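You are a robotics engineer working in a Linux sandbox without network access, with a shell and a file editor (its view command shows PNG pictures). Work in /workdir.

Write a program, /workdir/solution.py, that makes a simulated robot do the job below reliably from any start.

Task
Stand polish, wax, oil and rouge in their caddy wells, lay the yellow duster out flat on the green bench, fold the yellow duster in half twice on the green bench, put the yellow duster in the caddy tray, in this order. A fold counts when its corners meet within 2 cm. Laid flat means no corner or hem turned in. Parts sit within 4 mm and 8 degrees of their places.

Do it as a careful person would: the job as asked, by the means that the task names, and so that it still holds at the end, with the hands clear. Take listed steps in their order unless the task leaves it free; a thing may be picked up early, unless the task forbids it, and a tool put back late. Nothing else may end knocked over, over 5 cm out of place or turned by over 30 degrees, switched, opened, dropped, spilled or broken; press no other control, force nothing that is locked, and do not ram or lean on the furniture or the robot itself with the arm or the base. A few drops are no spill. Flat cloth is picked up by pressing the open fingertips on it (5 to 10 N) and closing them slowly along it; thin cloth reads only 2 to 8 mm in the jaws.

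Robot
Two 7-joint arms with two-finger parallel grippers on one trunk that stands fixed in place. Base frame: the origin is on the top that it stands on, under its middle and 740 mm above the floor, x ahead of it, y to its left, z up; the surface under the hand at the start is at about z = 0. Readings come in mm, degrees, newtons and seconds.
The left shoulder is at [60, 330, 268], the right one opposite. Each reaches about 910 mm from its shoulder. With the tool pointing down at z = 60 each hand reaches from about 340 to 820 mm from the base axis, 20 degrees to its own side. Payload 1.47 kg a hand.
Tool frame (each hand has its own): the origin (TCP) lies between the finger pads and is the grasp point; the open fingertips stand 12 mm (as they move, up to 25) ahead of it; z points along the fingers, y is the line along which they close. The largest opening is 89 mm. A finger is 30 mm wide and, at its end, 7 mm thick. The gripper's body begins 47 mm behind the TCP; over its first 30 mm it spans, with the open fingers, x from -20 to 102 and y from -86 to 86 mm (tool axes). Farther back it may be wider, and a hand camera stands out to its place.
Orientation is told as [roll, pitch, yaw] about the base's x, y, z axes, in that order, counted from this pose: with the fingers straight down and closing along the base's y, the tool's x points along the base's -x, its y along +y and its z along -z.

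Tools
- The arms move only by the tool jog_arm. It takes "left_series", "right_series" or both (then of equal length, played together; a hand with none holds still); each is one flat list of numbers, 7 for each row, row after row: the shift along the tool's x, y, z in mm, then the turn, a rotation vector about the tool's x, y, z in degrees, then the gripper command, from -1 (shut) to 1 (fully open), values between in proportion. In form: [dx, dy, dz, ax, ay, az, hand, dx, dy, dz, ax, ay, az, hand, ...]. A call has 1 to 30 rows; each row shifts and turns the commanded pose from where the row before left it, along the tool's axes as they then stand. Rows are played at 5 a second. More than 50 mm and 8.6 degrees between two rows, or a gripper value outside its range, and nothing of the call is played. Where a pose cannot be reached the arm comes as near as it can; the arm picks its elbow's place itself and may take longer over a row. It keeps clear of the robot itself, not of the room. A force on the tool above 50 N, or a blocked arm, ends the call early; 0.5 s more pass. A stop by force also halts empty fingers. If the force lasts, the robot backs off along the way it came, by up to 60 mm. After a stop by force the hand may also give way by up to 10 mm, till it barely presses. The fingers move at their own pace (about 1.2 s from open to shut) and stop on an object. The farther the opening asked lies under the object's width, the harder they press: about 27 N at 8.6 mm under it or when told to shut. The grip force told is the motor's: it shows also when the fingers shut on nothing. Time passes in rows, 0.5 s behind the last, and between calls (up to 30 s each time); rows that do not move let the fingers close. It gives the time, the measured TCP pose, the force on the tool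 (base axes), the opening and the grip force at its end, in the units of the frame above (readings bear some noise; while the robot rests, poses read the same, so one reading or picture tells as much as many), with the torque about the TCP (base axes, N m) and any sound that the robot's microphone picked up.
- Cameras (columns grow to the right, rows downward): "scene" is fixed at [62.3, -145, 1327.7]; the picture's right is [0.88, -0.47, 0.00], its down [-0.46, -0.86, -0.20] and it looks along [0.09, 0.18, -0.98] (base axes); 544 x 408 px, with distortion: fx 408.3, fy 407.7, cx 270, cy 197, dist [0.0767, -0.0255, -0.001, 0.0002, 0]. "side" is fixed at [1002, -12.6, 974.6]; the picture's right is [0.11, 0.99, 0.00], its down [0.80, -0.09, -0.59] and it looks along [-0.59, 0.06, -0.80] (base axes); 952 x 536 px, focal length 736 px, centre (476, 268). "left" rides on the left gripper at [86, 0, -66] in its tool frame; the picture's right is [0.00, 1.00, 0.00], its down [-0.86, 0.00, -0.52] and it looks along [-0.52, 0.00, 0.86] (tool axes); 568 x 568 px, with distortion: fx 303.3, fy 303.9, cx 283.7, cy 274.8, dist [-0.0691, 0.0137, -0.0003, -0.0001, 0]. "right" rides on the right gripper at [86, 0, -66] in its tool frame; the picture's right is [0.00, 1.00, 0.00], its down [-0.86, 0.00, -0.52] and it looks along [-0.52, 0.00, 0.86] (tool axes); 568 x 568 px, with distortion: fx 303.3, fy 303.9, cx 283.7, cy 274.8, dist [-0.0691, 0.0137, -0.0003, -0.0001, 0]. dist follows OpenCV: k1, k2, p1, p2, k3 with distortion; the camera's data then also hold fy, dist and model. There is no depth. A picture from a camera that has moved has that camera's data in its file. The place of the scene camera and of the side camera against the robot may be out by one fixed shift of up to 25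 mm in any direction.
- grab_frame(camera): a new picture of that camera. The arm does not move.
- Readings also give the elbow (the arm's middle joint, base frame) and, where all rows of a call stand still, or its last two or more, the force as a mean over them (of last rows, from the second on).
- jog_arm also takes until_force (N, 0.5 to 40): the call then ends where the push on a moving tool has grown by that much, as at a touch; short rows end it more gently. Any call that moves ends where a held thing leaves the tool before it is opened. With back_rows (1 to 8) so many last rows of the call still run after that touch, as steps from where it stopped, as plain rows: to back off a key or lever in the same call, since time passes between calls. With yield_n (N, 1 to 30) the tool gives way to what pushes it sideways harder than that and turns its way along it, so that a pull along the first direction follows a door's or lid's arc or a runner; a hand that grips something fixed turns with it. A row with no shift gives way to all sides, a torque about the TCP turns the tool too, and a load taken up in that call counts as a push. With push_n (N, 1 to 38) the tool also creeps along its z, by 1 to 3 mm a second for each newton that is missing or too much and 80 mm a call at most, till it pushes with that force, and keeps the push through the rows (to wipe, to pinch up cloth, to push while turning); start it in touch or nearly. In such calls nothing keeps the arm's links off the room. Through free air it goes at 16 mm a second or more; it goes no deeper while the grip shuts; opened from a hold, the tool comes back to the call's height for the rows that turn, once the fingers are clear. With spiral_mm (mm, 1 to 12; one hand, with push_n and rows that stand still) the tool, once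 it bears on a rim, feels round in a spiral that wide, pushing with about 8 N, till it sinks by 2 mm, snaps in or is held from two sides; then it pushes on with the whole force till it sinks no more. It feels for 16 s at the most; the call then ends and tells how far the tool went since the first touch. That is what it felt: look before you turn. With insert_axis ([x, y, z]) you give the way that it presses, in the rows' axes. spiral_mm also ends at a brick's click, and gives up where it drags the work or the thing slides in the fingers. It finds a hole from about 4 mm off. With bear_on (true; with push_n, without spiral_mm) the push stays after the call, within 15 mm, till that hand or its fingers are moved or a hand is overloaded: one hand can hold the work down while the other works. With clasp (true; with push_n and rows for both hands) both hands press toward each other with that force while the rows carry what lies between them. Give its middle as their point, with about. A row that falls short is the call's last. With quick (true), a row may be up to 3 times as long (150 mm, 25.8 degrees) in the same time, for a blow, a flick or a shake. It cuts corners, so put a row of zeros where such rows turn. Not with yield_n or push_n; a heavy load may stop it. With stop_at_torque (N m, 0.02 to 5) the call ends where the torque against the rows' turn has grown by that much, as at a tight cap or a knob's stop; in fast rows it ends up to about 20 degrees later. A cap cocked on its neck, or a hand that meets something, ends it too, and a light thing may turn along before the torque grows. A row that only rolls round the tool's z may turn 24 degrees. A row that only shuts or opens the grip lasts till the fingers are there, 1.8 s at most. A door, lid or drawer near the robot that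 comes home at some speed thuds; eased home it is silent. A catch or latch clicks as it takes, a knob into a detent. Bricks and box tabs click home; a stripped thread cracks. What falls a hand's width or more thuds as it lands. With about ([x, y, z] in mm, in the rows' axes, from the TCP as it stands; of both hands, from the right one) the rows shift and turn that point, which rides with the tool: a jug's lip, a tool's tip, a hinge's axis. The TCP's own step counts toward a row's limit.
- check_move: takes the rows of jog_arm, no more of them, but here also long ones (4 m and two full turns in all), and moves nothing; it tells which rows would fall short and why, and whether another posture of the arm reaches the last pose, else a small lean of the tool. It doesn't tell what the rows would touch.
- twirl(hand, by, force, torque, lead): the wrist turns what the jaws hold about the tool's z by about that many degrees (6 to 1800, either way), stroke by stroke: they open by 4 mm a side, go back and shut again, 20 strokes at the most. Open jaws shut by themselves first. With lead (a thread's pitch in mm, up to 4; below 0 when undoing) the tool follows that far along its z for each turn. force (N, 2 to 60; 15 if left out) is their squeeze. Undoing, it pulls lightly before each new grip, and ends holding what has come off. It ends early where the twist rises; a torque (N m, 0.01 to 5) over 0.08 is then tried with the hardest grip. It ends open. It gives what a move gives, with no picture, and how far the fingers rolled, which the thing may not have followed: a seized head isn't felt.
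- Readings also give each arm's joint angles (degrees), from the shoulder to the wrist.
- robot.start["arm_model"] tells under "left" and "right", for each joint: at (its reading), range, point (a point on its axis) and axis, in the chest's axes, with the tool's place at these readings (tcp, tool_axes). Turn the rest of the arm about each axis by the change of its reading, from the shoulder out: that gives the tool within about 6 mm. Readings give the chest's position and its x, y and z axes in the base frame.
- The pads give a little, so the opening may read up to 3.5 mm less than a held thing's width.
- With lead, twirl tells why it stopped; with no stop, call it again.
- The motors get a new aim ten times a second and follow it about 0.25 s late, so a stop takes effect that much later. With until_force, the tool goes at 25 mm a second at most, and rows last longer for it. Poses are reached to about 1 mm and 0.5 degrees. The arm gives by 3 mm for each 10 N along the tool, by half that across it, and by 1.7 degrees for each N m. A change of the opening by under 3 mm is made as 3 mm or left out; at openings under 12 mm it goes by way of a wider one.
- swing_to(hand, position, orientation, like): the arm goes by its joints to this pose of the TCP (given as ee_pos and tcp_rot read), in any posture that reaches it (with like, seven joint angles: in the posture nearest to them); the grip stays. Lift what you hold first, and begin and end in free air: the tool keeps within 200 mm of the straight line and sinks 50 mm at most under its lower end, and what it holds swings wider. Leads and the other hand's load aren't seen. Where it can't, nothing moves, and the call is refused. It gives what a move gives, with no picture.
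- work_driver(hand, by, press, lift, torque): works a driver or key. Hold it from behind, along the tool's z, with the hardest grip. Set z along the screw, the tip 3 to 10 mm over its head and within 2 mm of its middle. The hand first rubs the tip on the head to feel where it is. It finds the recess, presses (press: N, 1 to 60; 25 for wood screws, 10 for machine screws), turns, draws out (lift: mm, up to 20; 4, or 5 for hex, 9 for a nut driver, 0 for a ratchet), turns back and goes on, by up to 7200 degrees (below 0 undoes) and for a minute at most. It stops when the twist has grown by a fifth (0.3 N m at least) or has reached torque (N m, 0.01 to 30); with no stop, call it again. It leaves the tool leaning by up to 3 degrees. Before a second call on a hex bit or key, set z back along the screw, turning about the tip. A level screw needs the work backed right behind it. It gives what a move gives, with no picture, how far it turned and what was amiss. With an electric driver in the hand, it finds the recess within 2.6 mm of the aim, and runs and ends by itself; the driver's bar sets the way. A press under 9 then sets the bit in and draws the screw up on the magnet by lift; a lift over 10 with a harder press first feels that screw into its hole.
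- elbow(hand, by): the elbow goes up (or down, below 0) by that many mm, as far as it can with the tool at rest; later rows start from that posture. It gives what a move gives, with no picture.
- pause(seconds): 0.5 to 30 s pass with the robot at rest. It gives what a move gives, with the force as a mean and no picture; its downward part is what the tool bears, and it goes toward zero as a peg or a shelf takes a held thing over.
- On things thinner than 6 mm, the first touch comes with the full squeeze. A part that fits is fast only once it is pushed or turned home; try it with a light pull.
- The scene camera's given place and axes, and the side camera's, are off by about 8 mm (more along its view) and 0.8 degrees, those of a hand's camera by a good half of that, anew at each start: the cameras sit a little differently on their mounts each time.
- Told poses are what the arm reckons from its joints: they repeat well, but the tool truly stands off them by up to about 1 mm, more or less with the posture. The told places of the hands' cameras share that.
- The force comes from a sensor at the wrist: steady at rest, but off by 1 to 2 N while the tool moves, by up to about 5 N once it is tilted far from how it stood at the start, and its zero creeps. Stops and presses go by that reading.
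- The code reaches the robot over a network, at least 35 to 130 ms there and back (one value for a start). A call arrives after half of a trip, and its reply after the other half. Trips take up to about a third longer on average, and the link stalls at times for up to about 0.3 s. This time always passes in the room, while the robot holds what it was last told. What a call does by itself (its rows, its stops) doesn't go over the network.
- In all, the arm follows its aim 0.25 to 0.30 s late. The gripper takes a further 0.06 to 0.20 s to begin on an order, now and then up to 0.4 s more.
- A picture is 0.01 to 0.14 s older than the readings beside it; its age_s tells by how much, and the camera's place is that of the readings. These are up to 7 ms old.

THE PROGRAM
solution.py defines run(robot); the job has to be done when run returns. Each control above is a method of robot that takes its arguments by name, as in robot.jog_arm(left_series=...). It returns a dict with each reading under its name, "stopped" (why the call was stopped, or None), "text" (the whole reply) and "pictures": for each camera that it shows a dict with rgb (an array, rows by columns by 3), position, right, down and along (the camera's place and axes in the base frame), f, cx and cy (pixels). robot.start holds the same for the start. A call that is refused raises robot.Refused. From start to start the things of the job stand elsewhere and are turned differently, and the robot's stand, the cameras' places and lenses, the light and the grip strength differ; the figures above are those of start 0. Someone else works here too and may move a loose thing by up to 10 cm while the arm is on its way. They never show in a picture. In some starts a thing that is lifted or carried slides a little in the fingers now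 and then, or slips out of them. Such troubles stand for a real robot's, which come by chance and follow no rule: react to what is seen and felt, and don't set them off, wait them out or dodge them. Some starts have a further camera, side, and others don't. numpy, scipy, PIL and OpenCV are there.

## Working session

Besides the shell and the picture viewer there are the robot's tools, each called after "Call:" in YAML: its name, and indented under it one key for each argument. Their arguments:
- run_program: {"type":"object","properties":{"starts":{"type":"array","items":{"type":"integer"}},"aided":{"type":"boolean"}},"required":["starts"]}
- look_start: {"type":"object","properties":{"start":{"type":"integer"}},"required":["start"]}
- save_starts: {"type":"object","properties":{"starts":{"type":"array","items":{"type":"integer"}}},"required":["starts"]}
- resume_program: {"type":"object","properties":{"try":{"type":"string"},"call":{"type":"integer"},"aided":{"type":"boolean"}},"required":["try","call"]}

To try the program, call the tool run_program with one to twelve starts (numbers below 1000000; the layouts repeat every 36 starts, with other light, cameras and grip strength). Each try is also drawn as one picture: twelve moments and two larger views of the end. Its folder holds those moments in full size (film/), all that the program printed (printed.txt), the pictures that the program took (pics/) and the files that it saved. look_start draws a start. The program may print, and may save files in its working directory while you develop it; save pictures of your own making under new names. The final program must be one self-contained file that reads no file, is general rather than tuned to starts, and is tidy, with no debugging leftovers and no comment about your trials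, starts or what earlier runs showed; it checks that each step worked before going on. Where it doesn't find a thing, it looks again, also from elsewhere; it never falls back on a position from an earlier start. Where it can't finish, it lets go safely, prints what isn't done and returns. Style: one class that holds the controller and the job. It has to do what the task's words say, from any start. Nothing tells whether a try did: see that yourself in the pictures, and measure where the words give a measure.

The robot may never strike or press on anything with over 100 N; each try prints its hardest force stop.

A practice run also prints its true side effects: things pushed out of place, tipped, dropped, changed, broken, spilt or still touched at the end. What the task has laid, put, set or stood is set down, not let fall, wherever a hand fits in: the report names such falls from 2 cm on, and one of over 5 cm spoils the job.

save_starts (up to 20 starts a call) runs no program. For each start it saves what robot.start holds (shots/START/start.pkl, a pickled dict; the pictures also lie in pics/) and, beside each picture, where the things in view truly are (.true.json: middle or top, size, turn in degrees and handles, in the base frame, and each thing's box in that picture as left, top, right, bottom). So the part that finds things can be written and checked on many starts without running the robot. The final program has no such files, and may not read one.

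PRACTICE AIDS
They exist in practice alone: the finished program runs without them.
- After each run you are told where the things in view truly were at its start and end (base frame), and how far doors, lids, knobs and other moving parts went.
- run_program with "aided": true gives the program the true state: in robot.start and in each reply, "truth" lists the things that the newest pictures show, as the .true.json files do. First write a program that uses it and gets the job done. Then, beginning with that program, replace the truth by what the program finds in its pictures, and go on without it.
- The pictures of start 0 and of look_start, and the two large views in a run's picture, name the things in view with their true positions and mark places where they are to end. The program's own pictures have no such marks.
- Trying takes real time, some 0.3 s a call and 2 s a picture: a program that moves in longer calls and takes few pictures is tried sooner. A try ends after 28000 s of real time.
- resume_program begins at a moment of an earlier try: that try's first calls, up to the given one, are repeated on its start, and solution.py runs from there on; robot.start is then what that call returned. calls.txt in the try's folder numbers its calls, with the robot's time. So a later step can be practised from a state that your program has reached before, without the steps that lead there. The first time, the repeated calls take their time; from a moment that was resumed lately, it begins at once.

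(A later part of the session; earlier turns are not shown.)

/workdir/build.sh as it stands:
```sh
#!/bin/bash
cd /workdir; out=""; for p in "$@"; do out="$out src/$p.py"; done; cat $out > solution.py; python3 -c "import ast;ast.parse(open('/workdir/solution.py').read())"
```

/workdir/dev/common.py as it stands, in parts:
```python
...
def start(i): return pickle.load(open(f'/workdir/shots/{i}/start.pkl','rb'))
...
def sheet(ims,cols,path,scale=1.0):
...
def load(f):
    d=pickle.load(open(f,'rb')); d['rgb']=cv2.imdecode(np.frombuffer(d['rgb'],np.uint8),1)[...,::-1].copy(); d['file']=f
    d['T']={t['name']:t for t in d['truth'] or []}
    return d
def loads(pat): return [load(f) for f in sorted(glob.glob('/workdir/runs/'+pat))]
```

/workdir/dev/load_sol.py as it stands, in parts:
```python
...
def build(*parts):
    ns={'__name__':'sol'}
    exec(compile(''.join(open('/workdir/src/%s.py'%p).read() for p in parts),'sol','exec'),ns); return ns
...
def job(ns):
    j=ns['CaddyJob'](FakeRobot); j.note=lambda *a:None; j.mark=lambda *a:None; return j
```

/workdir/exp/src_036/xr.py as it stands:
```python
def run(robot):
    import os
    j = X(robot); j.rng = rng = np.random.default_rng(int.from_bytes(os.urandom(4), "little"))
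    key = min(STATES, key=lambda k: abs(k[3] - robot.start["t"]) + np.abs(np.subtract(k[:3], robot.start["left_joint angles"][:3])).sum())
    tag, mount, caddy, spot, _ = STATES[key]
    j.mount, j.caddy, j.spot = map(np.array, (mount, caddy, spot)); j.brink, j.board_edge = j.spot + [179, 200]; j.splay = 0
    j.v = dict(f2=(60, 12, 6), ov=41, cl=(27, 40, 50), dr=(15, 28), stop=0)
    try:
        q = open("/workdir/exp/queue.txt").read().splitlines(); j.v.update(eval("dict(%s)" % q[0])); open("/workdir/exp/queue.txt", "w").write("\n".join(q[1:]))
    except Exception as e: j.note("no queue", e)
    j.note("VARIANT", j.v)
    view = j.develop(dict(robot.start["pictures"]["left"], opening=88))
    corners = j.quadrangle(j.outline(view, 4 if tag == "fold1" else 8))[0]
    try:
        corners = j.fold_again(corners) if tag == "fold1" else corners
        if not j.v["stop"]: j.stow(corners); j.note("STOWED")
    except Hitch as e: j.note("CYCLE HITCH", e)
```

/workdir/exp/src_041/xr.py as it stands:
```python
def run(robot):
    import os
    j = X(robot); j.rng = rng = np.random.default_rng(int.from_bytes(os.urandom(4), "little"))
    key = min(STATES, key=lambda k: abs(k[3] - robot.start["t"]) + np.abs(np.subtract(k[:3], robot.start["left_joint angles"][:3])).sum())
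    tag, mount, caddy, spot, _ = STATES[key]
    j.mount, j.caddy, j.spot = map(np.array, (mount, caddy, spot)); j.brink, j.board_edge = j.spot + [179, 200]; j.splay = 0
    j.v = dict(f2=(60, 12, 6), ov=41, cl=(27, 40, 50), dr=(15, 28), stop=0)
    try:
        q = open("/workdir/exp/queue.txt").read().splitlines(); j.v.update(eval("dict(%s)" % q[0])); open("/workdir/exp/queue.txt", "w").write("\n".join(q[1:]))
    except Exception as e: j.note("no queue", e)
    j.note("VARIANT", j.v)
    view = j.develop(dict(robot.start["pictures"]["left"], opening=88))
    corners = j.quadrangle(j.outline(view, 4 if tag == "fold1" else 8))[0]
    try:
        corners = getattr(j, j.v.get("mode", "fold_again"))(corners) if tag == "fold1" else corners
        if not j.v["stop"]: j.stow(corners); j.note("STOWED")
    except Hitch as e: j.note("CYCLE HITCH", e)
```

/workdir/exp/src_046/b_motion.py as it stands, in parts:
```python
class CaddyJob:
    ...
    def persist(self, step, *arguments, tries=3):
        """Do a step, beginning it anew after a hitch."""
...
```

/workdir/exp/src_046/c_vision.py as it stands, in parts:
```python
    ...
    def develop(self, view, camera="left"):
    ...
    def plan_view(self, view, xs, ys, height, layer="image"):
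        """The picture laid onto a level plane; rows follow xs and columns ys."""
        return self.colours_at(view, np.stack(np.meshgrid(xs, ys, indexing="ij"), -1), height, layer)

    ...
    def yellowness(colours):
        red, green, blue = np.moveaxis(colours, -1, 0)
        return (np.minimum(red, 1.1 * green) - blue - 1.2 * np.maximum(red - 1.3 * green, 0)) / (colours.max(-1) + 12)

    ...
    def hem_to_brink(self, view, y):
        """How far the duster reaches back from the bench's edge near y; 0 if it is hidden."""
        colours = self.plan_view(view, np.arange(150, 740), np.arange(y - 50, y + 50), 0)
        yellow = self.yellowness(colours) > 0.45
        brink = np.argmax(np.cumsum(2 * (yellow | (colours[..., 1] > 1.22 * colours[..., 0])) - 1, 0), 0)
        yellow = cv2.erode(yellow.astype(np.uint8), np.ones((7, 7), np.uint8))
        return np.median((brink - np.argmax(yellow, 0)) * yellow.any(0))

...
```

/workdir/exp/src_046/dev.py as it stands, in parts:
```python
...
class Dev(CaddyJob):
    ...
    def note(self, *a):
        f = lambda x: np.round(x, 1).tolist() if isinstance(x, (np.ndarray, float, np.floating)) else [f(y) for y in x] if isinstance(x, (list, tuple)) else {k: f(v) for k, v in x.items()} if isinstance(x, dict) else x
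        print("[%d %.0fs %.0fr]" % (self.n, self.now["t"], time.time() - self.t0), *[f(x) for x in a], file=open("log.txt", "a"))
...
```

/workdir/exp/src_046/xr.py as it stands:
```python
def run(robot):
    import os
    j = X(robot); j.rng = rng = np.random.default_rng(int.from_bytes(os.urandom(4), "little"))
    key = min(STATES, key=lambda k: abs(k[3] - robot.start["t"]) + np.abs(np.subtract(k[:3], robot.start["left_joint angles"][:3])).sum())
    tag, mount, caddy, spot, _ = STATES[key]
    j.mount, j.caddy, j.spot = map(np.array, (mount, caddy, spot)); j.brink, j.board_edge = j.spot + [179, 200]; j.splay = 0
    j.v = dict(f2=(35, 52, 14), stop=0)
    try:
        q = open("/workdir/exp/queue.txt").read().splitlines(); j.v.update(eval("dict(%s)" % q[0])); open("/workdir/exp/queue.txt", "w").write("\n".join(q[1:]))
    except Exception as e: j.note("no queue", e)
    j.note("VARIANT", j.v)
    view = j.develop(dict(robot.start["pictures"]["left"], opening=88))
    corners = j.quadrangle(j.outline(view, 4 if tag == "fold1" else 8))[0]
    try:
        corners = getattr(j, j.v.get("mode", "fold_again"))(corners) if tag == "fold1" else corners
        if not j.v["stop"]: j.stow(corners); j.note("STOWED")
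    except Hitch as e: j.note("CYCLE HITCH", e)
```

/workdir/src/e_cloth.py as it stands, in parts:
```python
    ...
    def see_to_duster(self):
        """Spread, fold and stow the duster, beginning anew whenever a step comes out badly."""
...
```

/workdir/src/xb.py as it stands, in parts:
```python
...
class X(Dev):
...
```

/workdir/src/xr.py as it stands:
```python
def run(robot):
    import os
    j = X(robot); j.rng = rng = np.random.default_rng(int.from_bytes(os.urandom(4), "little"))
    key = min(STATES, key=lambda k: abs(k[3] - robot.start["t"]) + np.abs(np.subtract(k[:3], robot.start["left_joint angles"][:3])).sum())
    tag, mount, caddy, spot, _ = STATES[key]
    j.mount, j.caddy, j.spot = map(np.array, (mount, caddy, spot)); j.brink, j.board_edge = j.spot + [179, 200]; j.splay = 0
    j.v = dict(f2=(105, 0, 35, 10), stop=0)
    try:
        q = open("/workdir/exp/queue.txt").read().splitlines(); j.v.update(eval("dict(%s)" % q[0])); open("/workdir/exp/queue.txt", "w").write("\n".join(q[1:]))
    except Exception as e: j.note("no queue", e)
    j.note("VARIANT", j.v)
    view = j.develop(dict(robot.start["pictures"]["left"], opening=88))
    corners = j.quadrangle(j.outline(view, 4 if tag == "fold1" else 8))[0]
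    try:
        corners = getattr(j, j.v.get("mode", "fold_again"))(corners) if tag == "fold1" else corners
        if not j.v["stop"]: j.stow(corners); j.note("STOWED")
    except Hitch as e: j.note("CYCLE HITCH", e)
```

```bash
cd /workdir; cat src/c_vision.py
```

```text
    # ---------------------------------------------------------------- pictures

    def picture(self, camera="left"):
        view = self.call("grab_frame", camera=camera)["pictures"][camera]
        return self.develop(dict(view, opening=self.opening("left")), camera)

    def develop(self, view, camera="left"):
        image = cv2.GaussianBlur(view["rgb"].astype(np.float32), (0, 0), 0.7)
        if camera not in self.balance:
            upper = image[:FINGER_ROW].reshape(-1, 3)
            bench = upper[(upper[:, 1] > 1.12 * upper[:, 0]) & (upper[:, 1] > 0.97 * upper[:, 2])]
            self.balance[camera] = (BENCH_COLOUR / np.median(bench, 0)).astype(np.float32)
        image *= self.balance[camera]
        return dict(view, image=image, **{f"paint {k}": share for k, share in enumerate(self.paints(image[:FINGER_ROW]))})

    def camera(self, view, mount=None):
        mount = self.mount if mount is None else mount
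        axes = np.column_stack([view["right"], view["down"], view["along"]])
        return view["position"] + axes @ mount[:3], axes @ rot(mount[3:])

    def project(self, view, points, mount=None):
        eye, axes = self.camera(view, mount)
        local = (points - eye) @ axes
        x, y = (np.clip(local[..., k] / np.maximum(local[..., 2], 1), -1.6, 1.6) for k in (0, 1))
        k1, k2, p1, p2, k3 = view.get("dist", [0] * 5)
        r = x * x + y * y
        gain = 1 + r * (k1 + r * (k2 + r * k3))
        column = view["f"] * (x * gain + 2 * p1 * x * y + p2 * (r + 2 * x * x)) + view["cx"]
        row = view.get("fy", view["f"]) * (y * gain + p1 * (r + 2 * y * y) + 2 * p2 * x * y) + view["cy"]
        return np.stack([column, row], -1)

    @staticmethod
    def sample(image, pixels):
        pixels = pixels.astype(np.float32)
        return cv2.remap(image, pixels[..., 0], pixels[..., 1], cv2.INTER_LINEAR)

    @staticmethod
    def in_sight(view, pixels):
        """Which pixels lie in the picture and off the fingers."""
        rows, columns = view["image"].shape[:2]
        between = (np.abs(pixels[:, 0] - view["cx"]) < 1.4 * view["opening"] + 25) & (pixels[:, 1] < rows - 45)
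        return np.all(pixels > 5, 1) & (pixels[:, 0] < columns - 6) & ((pixels[:, 1] < FINGER_ROW) | between)

    def colours_at(self, view, places, height, layer="image"):
        points = np.concatenate([places, np.full(places.shape[:-1] + (1,), height)], -1)
        return self.sample(view[layer], self.project(view, points))

    def plan_view(self, view, xs, ys, height, layer="image"):
        """The picture laid onto a level plane; rows follow xs and columns ys."""
        return self.colours_at(view, np.stack(np.meshgrid(xs, ys, indexing="ij"), -1), height, layer)

    # ---------------------------------------------------------------- seeing the duster

    @staticmethod
    def yellowness(colours):
        red, green, blue = np.moveaxis(colours, -1, 0)
        return (np.minimum(red, 1.1 * green) - blue - 1.2 * np.maximum(red - 1.3 * green, 0)) / (colours.max(-1) + 12)

    def outline(self, view, height=1.5):
        """The duster's outline, anticlockwise in steps of 2 mm, or None."""
        xs, ys = np.arange(*MAP_X), np.arange(*MAP_Y)
        yellow = self.yellowness(self.plan_view(view, xs, ys, height))
        if np.sum(yellow > 0.45) < 2000:
            return None
        level = np.median(yellow[yellow > 0.45])
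        core = cv2.morphologyEx((yellow > 0.8 * level).astype(np.uint8), cv2.MORPH_OPEN, np.ones((5, 5), np.uint8))
        near = cv2.dilate(core, np.ones((21, 21), np.uint8)) > 0
        ground = np.median(np.r_[yellow[near & (core == 0)], 0])
        mask = (near & (yellow > (level + max(ground, 0.07)) / 2)).astype(np.uint8)
        mask = cv2.morphologyEx(mask, cv2.MORPH_OPEN, np.ones((3, 3), np.uint8))
        mask = cv2.morphologyEx(mask, cv2.MORPH_CLOSE, np.ones((5, 5), np.uint8))
        contours = cv2.findContours(mask, cv2.RETR_EXTERNAL, cv2.CHAIN_APPROX_NONE)[0]
        if not contours or max(map(cv2.contourArea, contours)) < 2000:
            return None
        ring = max(contours, key=cv2.contourArea)[:, 0, ::-1] + np.array([xs[0], ys[0]], float)
        if cv2.contourArea(ring.astype(np.float32), True) < 0:
            ring = ring[::-1]
        ring = np.mean([np.roll(ring, shift, 0) for shift in range(-2, 3)], 0)
        run = np.r_[0, np.cumsum(np.linalg.norm(np.roll(ring, -1, 0) - ring, axis=1))]
        return np.column_stack([np.interp(np.arange(0, run[-1], 2.0), run[:-1], ring[:, k]) for k in (0, 1)])

    @staticmethod
    def bends(ring, span):
        """Inner angle at each point of the outline, between the points so many steps away."""
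        ahead, behind = np.roll(ring, -span, 0) - ring, np.roll(ring, span, 0) - ring
        return np.degrees(np.arctan2(np.sum(across(ahead) * behind, 1), np.sum(ahead * behind, 1))) % 360

    def tips(self, view, ring):
        """Where the outline sticks out, each place with the odds that it is a corner lying free."""
        inward = across(unit(np.roll(ring, -2, 0) - np.roll(ring, 2, 0)))
        depths = np.array([-30.0, -7, 3, 8, 14, 20])[:, None]
        light = np.log(self.colours_at(view, ring[:, None] + inward[:, None] * depths, 1.5)[..., 1] + 1)
        near, far = self.bends(ring, 6), self.bends(ring, 16)
        bend, count, found = (near + far) / 2, len(ring), []
        for i in np.flatnonzero(bend < 150):
            if np.argmin(bend[np.arange(i - 10, i + 11) % count]) != 10:
                continue
            hems = light[np.r_[i - 22:i - 4, i + 5:i + 23] % count]
            shadow, ripple = np.clip(hems[:, 0] - hems[:, 1], 0, 0.4).mean(), hems[:, 2:].std()
            doubt = 0.07 * abs(near[i] - 100) + 0.02 * abs(far[i] - 93) + 7 * (shadow + ripple) - 2.4
            edges = [unit(ring[(i + 22 * way) % count] - ring[(i + 3 * way) % count]) for way in (1, -1)]
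            found.append(dict(index=i, place=ring[i], edges=edges, odds=1 / (1 + np.exp(doubt))))
        return found

    @staticmethod
    def quadrangle(ring):
        """The four corners, anticlockwise, at which the outline's sides meet, and how far it strays."""
        box = cv2.boxPoints(cv2.minAreaRect(ring.astype(np.float32))).astype(float)
        marks = np.sort([np.argmin(np.linalg.norm(ring - corner, axis=1)) for corner in box])
        sides = [np.roll(ring, -a, 0)[:(b - a) % len(ring)] for a, b in zip(marks, np.roll(marks, -1))]
        if min(map(len, sides)) < 40:
            return box, np.inf, np.inf
        corners, blunt = [], 0.0
        for before, after in zip(sides[-1:] + sides[:-1], sides):
            parts = before[-34:-6], after[6:34]
            normals = [np.linalg.svd(part - part.mean(0))[2][1] for part in parts]
            if abs(normals[0] @ normals[1]) > 0.7:
                return box, np.inf, np.inf
            corners.append(np.linalg.solve(normals, [n @ part.mean(0) for n, part in zip(normals, parts)]))
            blunt = max(blunt, np.linalg.norm(ring - corners[-1], axis=1).min())
        corners = np.array(corners)
        wavy = max(np.abs((side - a) @ across(unit(b - a))).max()
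                   for side, a, b in zip(sides, corners, np.roll(corners, -1, 0)))
        return corners, blunt, wavy

    def roughness(self, view, ring, height):
        """The deepest shading within the outline, in per cent: pleats and curled corners show by it."""
        low, high = ring.min(0) - 12, ring.max(0) + 12
        light = np.log(self.plan_view(view, *map(np.arange, low, high), height)[..., :2].sum(-1) + 1)
        inside = cv2.fillPoly(np.zeros_like(light), [np.rint((ring - low)[:, ::-1]).astype(np.int32)], 1)
        inside = cv2.erode(inside, np.ones((9, 9), np.uint8))
        fine, coarse = (cv2.GaussianBlur(light * inside, (0, 0), blur) / (cv2.GaussianBlur(inside, (0, 0), blur) + 1e-6) for blur in (1.5, 8))
        return 100 * np.sort(np.abs(fine - coarse) * inside, None)[-30]

    def hem_to_brink(self, view, y):
        """How far the duster reaches back from the bench's edge near y; 0 if it is hidden."""
        colours = self.plan_view(view, np.arange(150, 740), np.arange(y - 50, y + 50), 0)
        yellow = self.yellowness(colours) > 0.45
        brink = np.argmax(np.cumsum(2 * (yellow | (colours[..., 1] > 1.22 * colours[..., 0])) - 1, 0), 0)
        yellow = cv2.erode(yellow.astype(np.uint8), np.ones((7, 7), np.uint8))
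        return np.median((brink - np.argmax(yellow, 0)) * yellow.any(0))

    # ---------------------------------------------------------------- seeing the caddy

    @staticmethod
    def caddy_edges():
        """Points on the edges of the caddy's top face, and the normals that point onto that face."""
        points, normals = [], []

        def frame(low, high, counts, sense):
            for axis in (0, 1):
                for level, way in ((low[axis], sense), (high[axis], -sense)):
                    for share in (np.arange(counts[axis]) + 0.5) / counts[axis]:
                        point = np.add(low, share * np.subtract(high, low))
                        point[axis] = level
                        points.append(point)
                        normals.append(way * np.eye(2)[axis])

        frame(-CADDY_HALF, CADDY_HALF, (24, 28), 1)
        frame(TRAY - TRAY_HALF, TRAY + TRAY_HALF, (24, 20), -1)
        frame(WELLS["rouge"] - [13, 19], WELLS["rouge"] + [13, 19], (5, 4), -1)
        for name, radius, count in (("polish", 20, 28), ("wax", 25, 32), ("oil", 11, 16)):
            for angle in np.arange(count) * 360 / count:
                points.append(WELLS[name] + radius * toward(angle))
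                normals.append(toward(angle))
        return np.array(points), np.array(normals)

    @staticmethod
    def on_caddy(caddy, places, height=CADDY_TOP):
        level = np.asarray(places, float) @ rot([0, 0, caddy[2]])[:2, :2].T + caddy[:2]
        return np.concatenate([level, np.full(level.shape[:-1] + (1,), height)], -1)

    def seek(self, view, pixels, normals, reach, contrast):
        """The edge on each normal, near where the whole figure fits best within reach.

        contrast rates the colours inside and outside of an edge.
        """
        steps = np.arange(-reach - 1, reach + 1.01, 0.5)
        colours = self.sample(view["image"], pixels[:, None] + steps[None, :, None] * normals[:, None])
        rating, steps = np.maximum(contrast(colours[:, 4:], colours[:, :-4]), 0), steps[2:-2]
        shifts = np.mgrid[-reach:reach + 1, -reach:reach + 1].reshape(2, -1)
        along = normals @ shifts[:, np.hypot(*shifts) <= reach]
        common = along[:, np.argmax(np.take_along_axis(rating, np.rint(2 * (along + reach)).astype(int), 1).sum(0))]
        best = np.clip(np.argmax(rating * np.exp(-((steps - common[:, None]) / (2 + reach / 2)) ** 2), 1), 1, len(steps) - 2)
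        before, peak, after = (rating[np.arange(len(best)), best + k] for k in (-1, 0, 1))
        offset = steps[best] + 0.25 * np.clip((before - after) / np.minimum(before - 2 * peak + after, -1e-6), -2, 2)
        return pixels + offset[:, None] * normals, peak

    @staticmethod
    def settle(misfit, values, weights, prior, spread, scale):
        """Robust Gauss-Newton steps on the values, held to the prior within the spread."""
        for _ in range(3):
            errors = misfit(values)
            slopes = np.column_stack([(misfit(values + 0.05 * e) - errors) / 0.05 for e in np.eye(len(values))])
            trust = weights / (1 + (errors / scale) ** 2) ** 2
            values = values - np.linalg.solve(slopes.T @ (trust[:, None] * slopes) + np.diag(spread ** -2.0),
                                              slopes.T @ (trust * errors) + (values - prior) / spread**2)
        return values, misfit(values)

    def fit_caddy(self, views, caddy, calibrate=False, reaches=(14, 8, 5, 3, 2, 2), turn=30):
        """The caddy's pose, the camera's mount, and the share of its walls' edges in sight that were found."""
        points, normals = self.caddy_edges()
        values = np.r_[caddy, self.mount]
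        prior = np.r_[caddy, np.zeros(6) if calibrate else self.mount]
        spread = np.r_[100, 100, turn, [8, 8, 8, 1.2, 1.2, 1.2] if calibrate else [1e-3] * 6]

        def pixels(view, values, shift=0.0):
            return self.project(view, self.on_caddy(values, points + shift), values[3:])

        def wood(inner, outer):
            warm = inner[..., 0] > 1.15 * inner[..., 2]
            return (inner - outer) @ [1, 0.3, -0.7] / (inner[..., 0].max(1, keepdims=True) + 20) * warm

        def misfit(values):
            return np.concatenate([np.sum((pixels(view, values)[seen] - at) * normal, 1) for view, seen, normal, at, _ in found])

        for reach in reaches:
            found = []
            for view in views:
                here = pixels(view, values)
                normal = across(unit(pixels(view, values, across(normals)) - here))
                normal *= np.sign(np.sum(normal * (pixels(view, values, normals) - here), 1))[:, None]
                seen = self.in_sight(view, here)
                if seen.sum() > 20:
                    found.append((view, seen, normal[seen], *self.seek(view, here[seen], normal[seen], reach, wood)))
            if not found:
                return caddy, self.mount, 0.0
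            weights = np.concatenate([ramp(rating, 0, 0.1) ** 2 for *_, rating in found])
            values, errors = self.settle(misfit, values, weights, prior, spread, reach / 2)
        rims = np.all(np.abs(points - [WELLS["oil"][0], 0]) < [27, CADDY_HALF[1] - 2], 1)
        walls = np.concatenate([~rims[seen] & (at[:, 1] < FINGER_ROW) for _, seen, _, at, _ in found])
        return values[:3], values[3:], np.sum(walls * weights * (np.abs(errors) < 0.4 * reaches[-1])) / max(walls.sum(), 15)

    def find_caddy(self, view):
        """The rough pose of the patch of wood that is most like the caddy in size, or None."""
        xs, ys = np.arange(120, 640, 2), np.arange(-100, 700, 2)
        red, green, blue = np.moveaxis(self.plan_view(view, xs, ys, CADDY_TOP - 8), -1, 0)
        wood = ((red > green) & (red < 1.35 * green) & (blue > 0.56 * green) & (blue < 0.82 * green)).astype(np.uint8)
        wood = cv2.morphologyEx(wood, cv2.MORPH_CLOSE, np.ones((5, 5), np.uint8))
        wood = cv2.morphologyEx(wood, cv2.MORPH_OPEN, np.ones((7, 7), np.uint8))
        for contour in cv2.findContours(wood, cv2.RETR_EXTERNAL, cv2.CHAIN_APPROX_NONE)[0]:
            box = 2 * cv2.boxPoints(cv2.minAreaRect(contour))[:, ::-1] + [xs[0], ys[0]]
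            sides = sorted((box[1] - box[0], box[2] - box[1]), key=np.linalg.norm, reverse=True)
            if np.abs(np.linalg.norm(sides, axis=1) - 2 * CADDY_HALF).max() < 45:
                return np.array([*box.mean(0), (heading(sides[0]) + 90) % 180 - 90])
        return None
```

```bash
cd /workdir; cat dev/load_sol.py dev/seq.py dev/ed.py dev/pk.py
```

```text
import sys; sys.path[:0]=['/workdir/dev']
from common import *
def build(*parts):
    ns={'__name__':'sol'}
    exec(compile(''.join(open('/workdir/src/%s.py'%p).read() for p in parts),'sol','exec'),ns); return ns
class FakeRobot:
    start=start(0)
    class Refused(Exception): pass
def view(d):
    d['image']=cv2.GaussianBlur(d['rgb'].astype(np.float32),(0,0),0.7); return d
def job(ns):
    j=ns['CaddyJob'](FakeRobot); j.note=lambda *a:None; j.mark=lambda *a:None; return j
import sys,re,ast,glob,os
import numpy as np
run=sys.argv[1]; only=sys.argv[2:]
for f in sorted(glob.glob('/workdir/runs/%s_start*/log.txt'%run)):
    s=f.split('_start')[1].split('/')[0]
    if only and s not in only: continue
    o=[]; on=False
    for l in open(f):
        m=re.match(r'\[(\d+) (\d+)s (\d+)r\] (\S+) ?(.*)',l); n,k,r=m[1],m[4],m[5]
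        if k=='bench': on=True; o.append('bench@%s/%sr'%(n,m[3]))
        if not on: continue
        if k=='TRUE':
            m=re.search(r'(\[\[.*\]\]) (\S+) (\S+) max (\S+)',r); c=np.array(ast.literal_eval(m[1])); t=r.split()[0]
            if t=='bench' or t.startswith('obl'): continue
            if t=='fold1':
                d=sorted(np.linalg.norm(c[i]-c[j]) for i in range(4) for j in range(i)); o.append('|%s:F1(%d,%d)'%(n,d[0],d[1]))
            elif t in('fold2','stowed'): o.append('|%s:%s(%d)'%(n,'F2' if t=='fold2' else 'ST',float(m[4])))
            else: o.append('|%s:%s%d'%(n,t[0],float(m[3]))+(str(c[:,2].tolist()).replace(' ','') if float(m[3])>96 else ''))
        elif k=='pinched': o.append('p'+'/'.join('%.0f'%x[3] for x in ast.literal_eval(r)))
        elif k=='pair':
            pl=ast.literal_eval(re.findall(r'\{[^}]*\}',r)[0]); sp=np.subtract(pl['left'],pl['right'])
            o.append((r[:4].upper() if r[0] in 'ln' else '')+'%s%d'%('n' if pl['left'][0]+pl['right'][0]<900 else 'f',np.degrees(np.arctan2(sp[1],sp[0])))+'w'+r.split('width ')[1].split('.')[0].split()[0])
        elif k=='stretched': o.append('s%d%s'%(float(r.split()[0]),'O' if 'True' in r else 'Cp' if 'press' in r else 'Cd' if 'drop' in r else ''))
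        elif k=='F2': o.append('\n    F2'+r.replace(' ',''))
        elif k=='lifted' and len(o)>1 and 'F2[' in o[-2]: o.append(r.replace(' ',''))
        elif k=='folded': o.append('['+r.split('excess ')[1].replace(' ','').replace('blunt','b').replace('wavy','w'))
        elif k=='draw': o.append('D')
        elif k=='VARIANT': o.append('\n  V'+''.join('%s%s'%(a[0],b) for a,b in ast.literal_eval(r).items()).replace(' ',''))
        elif k in('FINISH','FLAT','STOWED'): o.append(k)
        elif k in('HITCH','CYCLE','FAILED','AGAIN'): o.append('H('+re.sub(r'the (\w)\w+ hand has no proper.*',r'\1',r.replace('HITCH ',''))[:44]+')')
    t=' '.join(o); print('==',s,t[:int(os.environ.get('MAX',2300))])
def sub(path, old, new, count=1):
    s=open(path).read(); assert s.count(old)>=1, (path, old); open(path,'w').write(s.replace(old,new,count))
def between(path, a, b, new):
    s=open(path).read(); i=s.index(a); k=s.index(b,i); open(path,'w').write(s[:i]+new+s[k:])
E='/workdir/src/e_cloth.py'; V='/workdir/src/c_vision.py'; H='/workdir/src/a_head.py'; B='/workdir/src/b_motion.py'; D='/workdir/src/d_parts.py'
import sys
sys.path.insert(0,'/workdir/dev')
from common import *
out,cols,sc=sys.argv[1],int(sys.argv[2]),float(sys.argv[3])
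ims=[]
for p in sys.argv[4:]:
    for d in loads(p+'.pkl'):
        im=d['rgb'];f=d['file']
        if im.shape[1]==952: im=im[:,192:760]
        im=np.ascontiguousarray(im)
        cv2.putText(im,f.split('/')[3].replace('_start','s')+' '+os.path.basename(f)[1:-4],(5,25),0,0.8,(255,60,60),2); ims.append(im)
sheet(ims,cols,'/workdir/viz/'+out+'.png',sc); print(len(ims))
```

```bash
cd /workdir; cat dev/common.py; cat > dev/h2b.py <<'EOF'
import sys; sys.path[:0]=['/workdir/dev']
from load_sol import *
ns=build('a_head','b_motion','c_vision','c2_parts','d_parts','e_cloth')
for d in loads('043_start52/p*scene*.pkl'):
    j=job(ns); d=j.develop(d,'scene'); t=[t for t in d['truth'] if 'duster' in t['name']]
    print(d['file'],[j.hem_to_brink(d,y) for y in (-120,-80,-40)], np.array(t[0]['own_corners']).astype(int).tolist() if t else None)
# every start: just the brink as seen by the scene camera, and the duster
for s in range(0,36,2):
    st=start(s); j=job(ns); d=j.develop(dict(st['pictures']['scene']),'scene')
    import json
    tr=json.load(open(glob.glob('/workdir/shots/%d/**/*scene*.true.json'%s,recursive=True)[0]))
    t=[t for t in (tr if isinstance(tr,list) else tr['things']) if 'duster' in t['name']][0]
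    c=t.get('centre') or t.get('middle')
    print(s, j.balance['scene'].round(2), c, t.get('size'), j.hem_to_brink(d,c[1]))
EOF
python3 dev/h2b.py
```

```text
import pickle, json, glob, os, numpy as np, cv2
from PIL import Image
def start(i): return pickle.load(open(f'/workdir/shots/{i}/start.pkl','rb'))
def truth(i):
    T={}
    for f in glob.glob(f'/workdir/shots/{i}/pics/*.true.json'):
        for t in json.load(open(f))['things']: T[t['name']]=t
    return T
def sheet(ims,cols,path,scale=1.0):
    ims=[cv2.resize(i,None,fx=scale,fy=scale,interpolation=cv2.INTER_AREA if scale<1 else cv2.INTER_CUBIC) for i in ims]
    h=max(i.shape[0] for i in ims); w=max(i.shape[1] for i in ims)
    rows=(len(ims)+cols-1)//cols
    S=np.zeros((rows*h,cols*w,3),np.uint8)
    for k,i in enumerate(ims):
        if i.ndim==2: i=np.dstack([i]*3)
        S[k//cols*h:k//cols*h+i.shape[0],k%cols*w:k%cols*w+i.shape[1]]=i
    Image.fromarray(S).save(path)
from scipy.spatial.transform import Rotation
DOWN=np.diag([-1.,1,-1])
def rot(v): return Rotation.from_rotvec(np.asarray(v,float),degrees=True).as_matrix()
def project(p,P):
    C=np.array([p['right'],p['down'],p['along']]); q=(P-p['position'])@C.T
    x=q[...,0]/q[...,2];y=q[...,1]/q[...,2]
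    d=p.get('dist'); 
    if d is None: d=[0]*5
    r=x*x+y*y;k=1+r*(d[0]+r*(d[1]+r*d[4]))
    u=x*k+2*d[2]*x*y+d[3]*(r+2*x*x);v=y*k+d[2]*(r+2*y*y)+2*d[3]*x*y
    return np.stack([p['f']*u+p['cx'],p.get('fy',p['f'])*v+p['cy']],-1)
def ortho(p,x0,x1,y0,y1,z,res=1.0):
    X,Y=np.meshgrid(np.arange(x0,x1,res),np.arange(y0,y1,res),indexing='ij')
    uv=project(p,np.stack([X,Y,X*0+z],-1)).astype(np.float32)
    return cv2.remap(p['rgb'],uv[...,0],uv[...,1],cv2.INTER_CUBIC)
def load(f):
    d=pickle.load(open(f,'rb')); d['rgb']=cv2.imdecode(np.frombuffer(d['rgb'],np.uint8),1)[...,::-1].copy(); d['file']=f
    d['T']={t['name']:t for t in d['truth'] or []}
    return d
def loads(pat): return [load(f) for f in sorted(glob.glob('/workdir/runs/'+pat))]
/workdir/runs/043_start52/p001_scene_a.pkl [np.float64(228.0), np.float64(228.0), np.float64(225.0)] [[421, 76, 1], [435, -256, 7], [623, -228, 21], [600, 72, 10]]
/workdir/runs/043_start52/p003_scene_b.pkl [np.float64(119.0), np.float64(124.0), np.float64(130.0)] [[462, 89, 1], [516, -237, 7], [627, -182, -199], [560, 125, -132]]
/workdir/runs/043_start52/p005_scene_c.pkl [np.float64(0.0), np.float64(0.0), np.float64(0.0)] [[516, 70, -739], [506, -255, -737], [707, -253, -728], [627, 31, -739]]
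/workdir/runs/043_start52/p007_scene_d.pkl [np.float64(0.0), np.float64(0.0), np.float64(0.0)] [[516, 71, -739], [506, -255, -737], [707, -253, -728], [627, 31, -739]]
/workdir/runs/043_start52/p009_scene_e.pkl [np.float64(0.0), np.float64(0.0), np.float64(0.0)] [[516, 71, -739], [506, -255, -737], [707, -253, -728], [627, 31, -739]]
/workdir/runs/043_start52/p011_scene_f.pkl [np.float64(0.0), np.float64(0.0), np.float64(0.0)] [[516, 71, -739], [506, -255, -737], [707, -253, -728], [627, 31, -739]]
0 [1.17 1.36 1.35] [315.0, -111.0, 21.0] None 137.0
2 [1.22 1.42 1.38] [359.0, -45.0, 24.0] None 297.0
4 [1.02 1.21 1.14] [411.0, -175.0, 19.0] None 127.5
6 [1.12 1.29 1.16] [413.0, -51.0, 23.0] None 225.0
8 [0.95 1.1  0.98] [372.0, -47.0, 23.0] None 112.0
10 [1.09 1.25 1.19] [425.0, -92.0, 20.0] None 34.5
12 [0.79 0.98 0.97] [376.0, -21.0, 23.0] None 379.0
14 [0.93 1.1  1.05] [313.0, -73.0, 21.0] None 356.0
16 [0.83 0.96 0.89] [396.0, -53.0, 20.0] None 261.0
18 [0.94 1.12 1.12] [319.0, -44.0, 22.0] None 356.0
20 [1.16 1.36 1.28] [360.0, -9.0, 19.0] None 299.0
22 [1.02 1.22 1.19] [302.0, -84.0, 17.0] None 228.0
24 [1.04 1.12 1.  ] [395.0, -42.0, 21.0] None 271.0
26 [1.12 1.32 1.36] [387.0, -64.0, 22.0] None 202.5
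28 [0.95 1.12 1.09] [391.0, -6.0, 24.0] None 284.0
30 [1.15 1.37 1.33] [381.0, -42.0, 22.0] None 277.5
32 [1.08 1.28 1.24] [329.0, -66.0, 23.0] None 77.0
34 [0.96 1.13 1.08] [419.0, -53.0, 24.0] None 230.0
```

```bash
cd /workdir; cat > dev/h2b2.py <<'EOF'
import sys; sys.path[:0]=['/workdir/dev']
from load_sol import *
ns=build('a_head','b_motion','c_vision','c2_parts','d_parts','e_cloth')
ims=[]
ds=loads('043_start52/p001*scene*.pkl')+[dict(start(s)['pictures']['scene']) for s in (0,4,8,12,10)]
for d in ds:
    j=job(ns); d=j.develop(d,'scene')
    c=j.plan_view(d,np.arange(150,740),np.arange(-350,250),0)
    y=j.yellowness(c)>0.45; g=c[...,1]>1.22*c[...,0]
    a=np.clip(c,0,255).astype(np.uint8); a[447]=[255,0,0]
    b=np.dstack([y*255,g*255,y*0]).astype(np.uint8)
    ims+=[a,b]
sheet(ims,4,'/workdir/viz/n2.png',0.6)
EOF
python3 dev/h2b2.py
```

```text
(no output)
```

View /workdir/viz/n2.png

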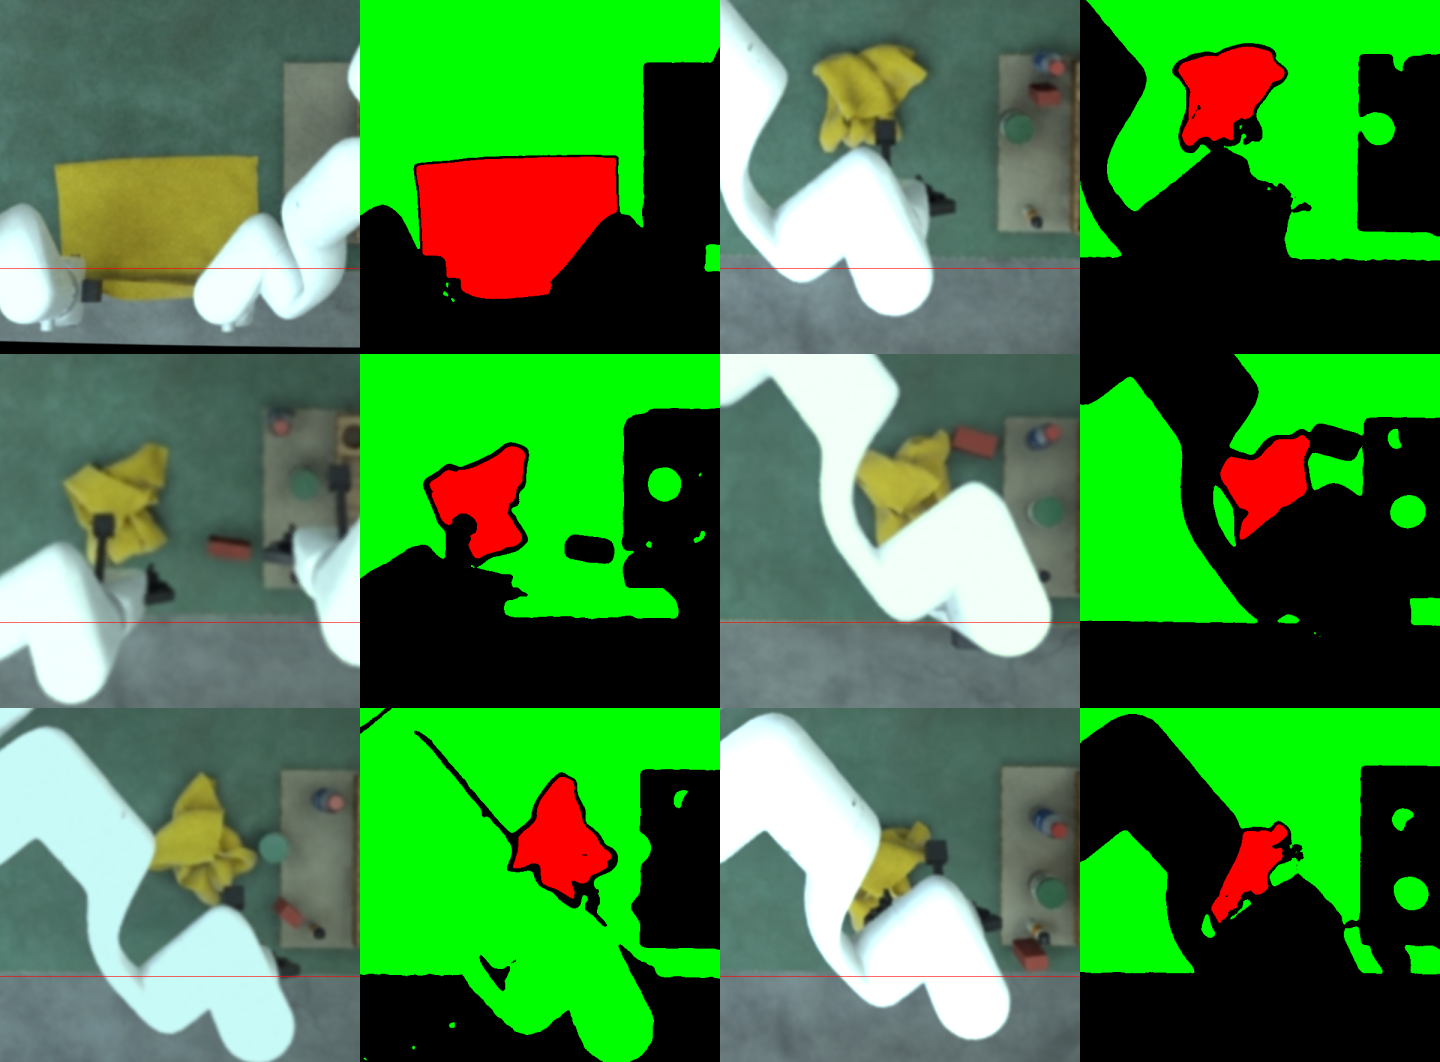

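```bash
cd /workdir; cat > src/x8.py <<'EOF'
def run(robot):
    j = X(robot); j.rng = rng = np.random.default_rng(int(robot.start["pictures"]["left"]["rgb"].sum())); j.limit = 2600
    j.v = dict(f2=((50, 70), 12, (2, 5), 17))
    try: j.note("MISSING", j.persist(j.fill_wells))
    except Hitch as e: j.note("FAILED", e)
    try:
        while True:
            j.rounds = 70
            try: j.see_to_duster(); j.note("STOWED")
            except Hitch as e: j.note("FAILED", e); break
            if time.time() - j.t0 > 2000: break
    except TimeUp: pass
EOF
sed -i 's/j.v = dict(f2=(105, 0, 35, 10), stop=0)/j.v = dict(f2=((50, 70), 12, (2, 5), 17), stop=0)/' src/xr.py
mkdir -p exp/src_054; cp src/*.py exp/src_054/; ./build.sh a_head b_motion c_vision c2_parts d_parts e_cloth dev xb x8
```

```text
(no output)
```

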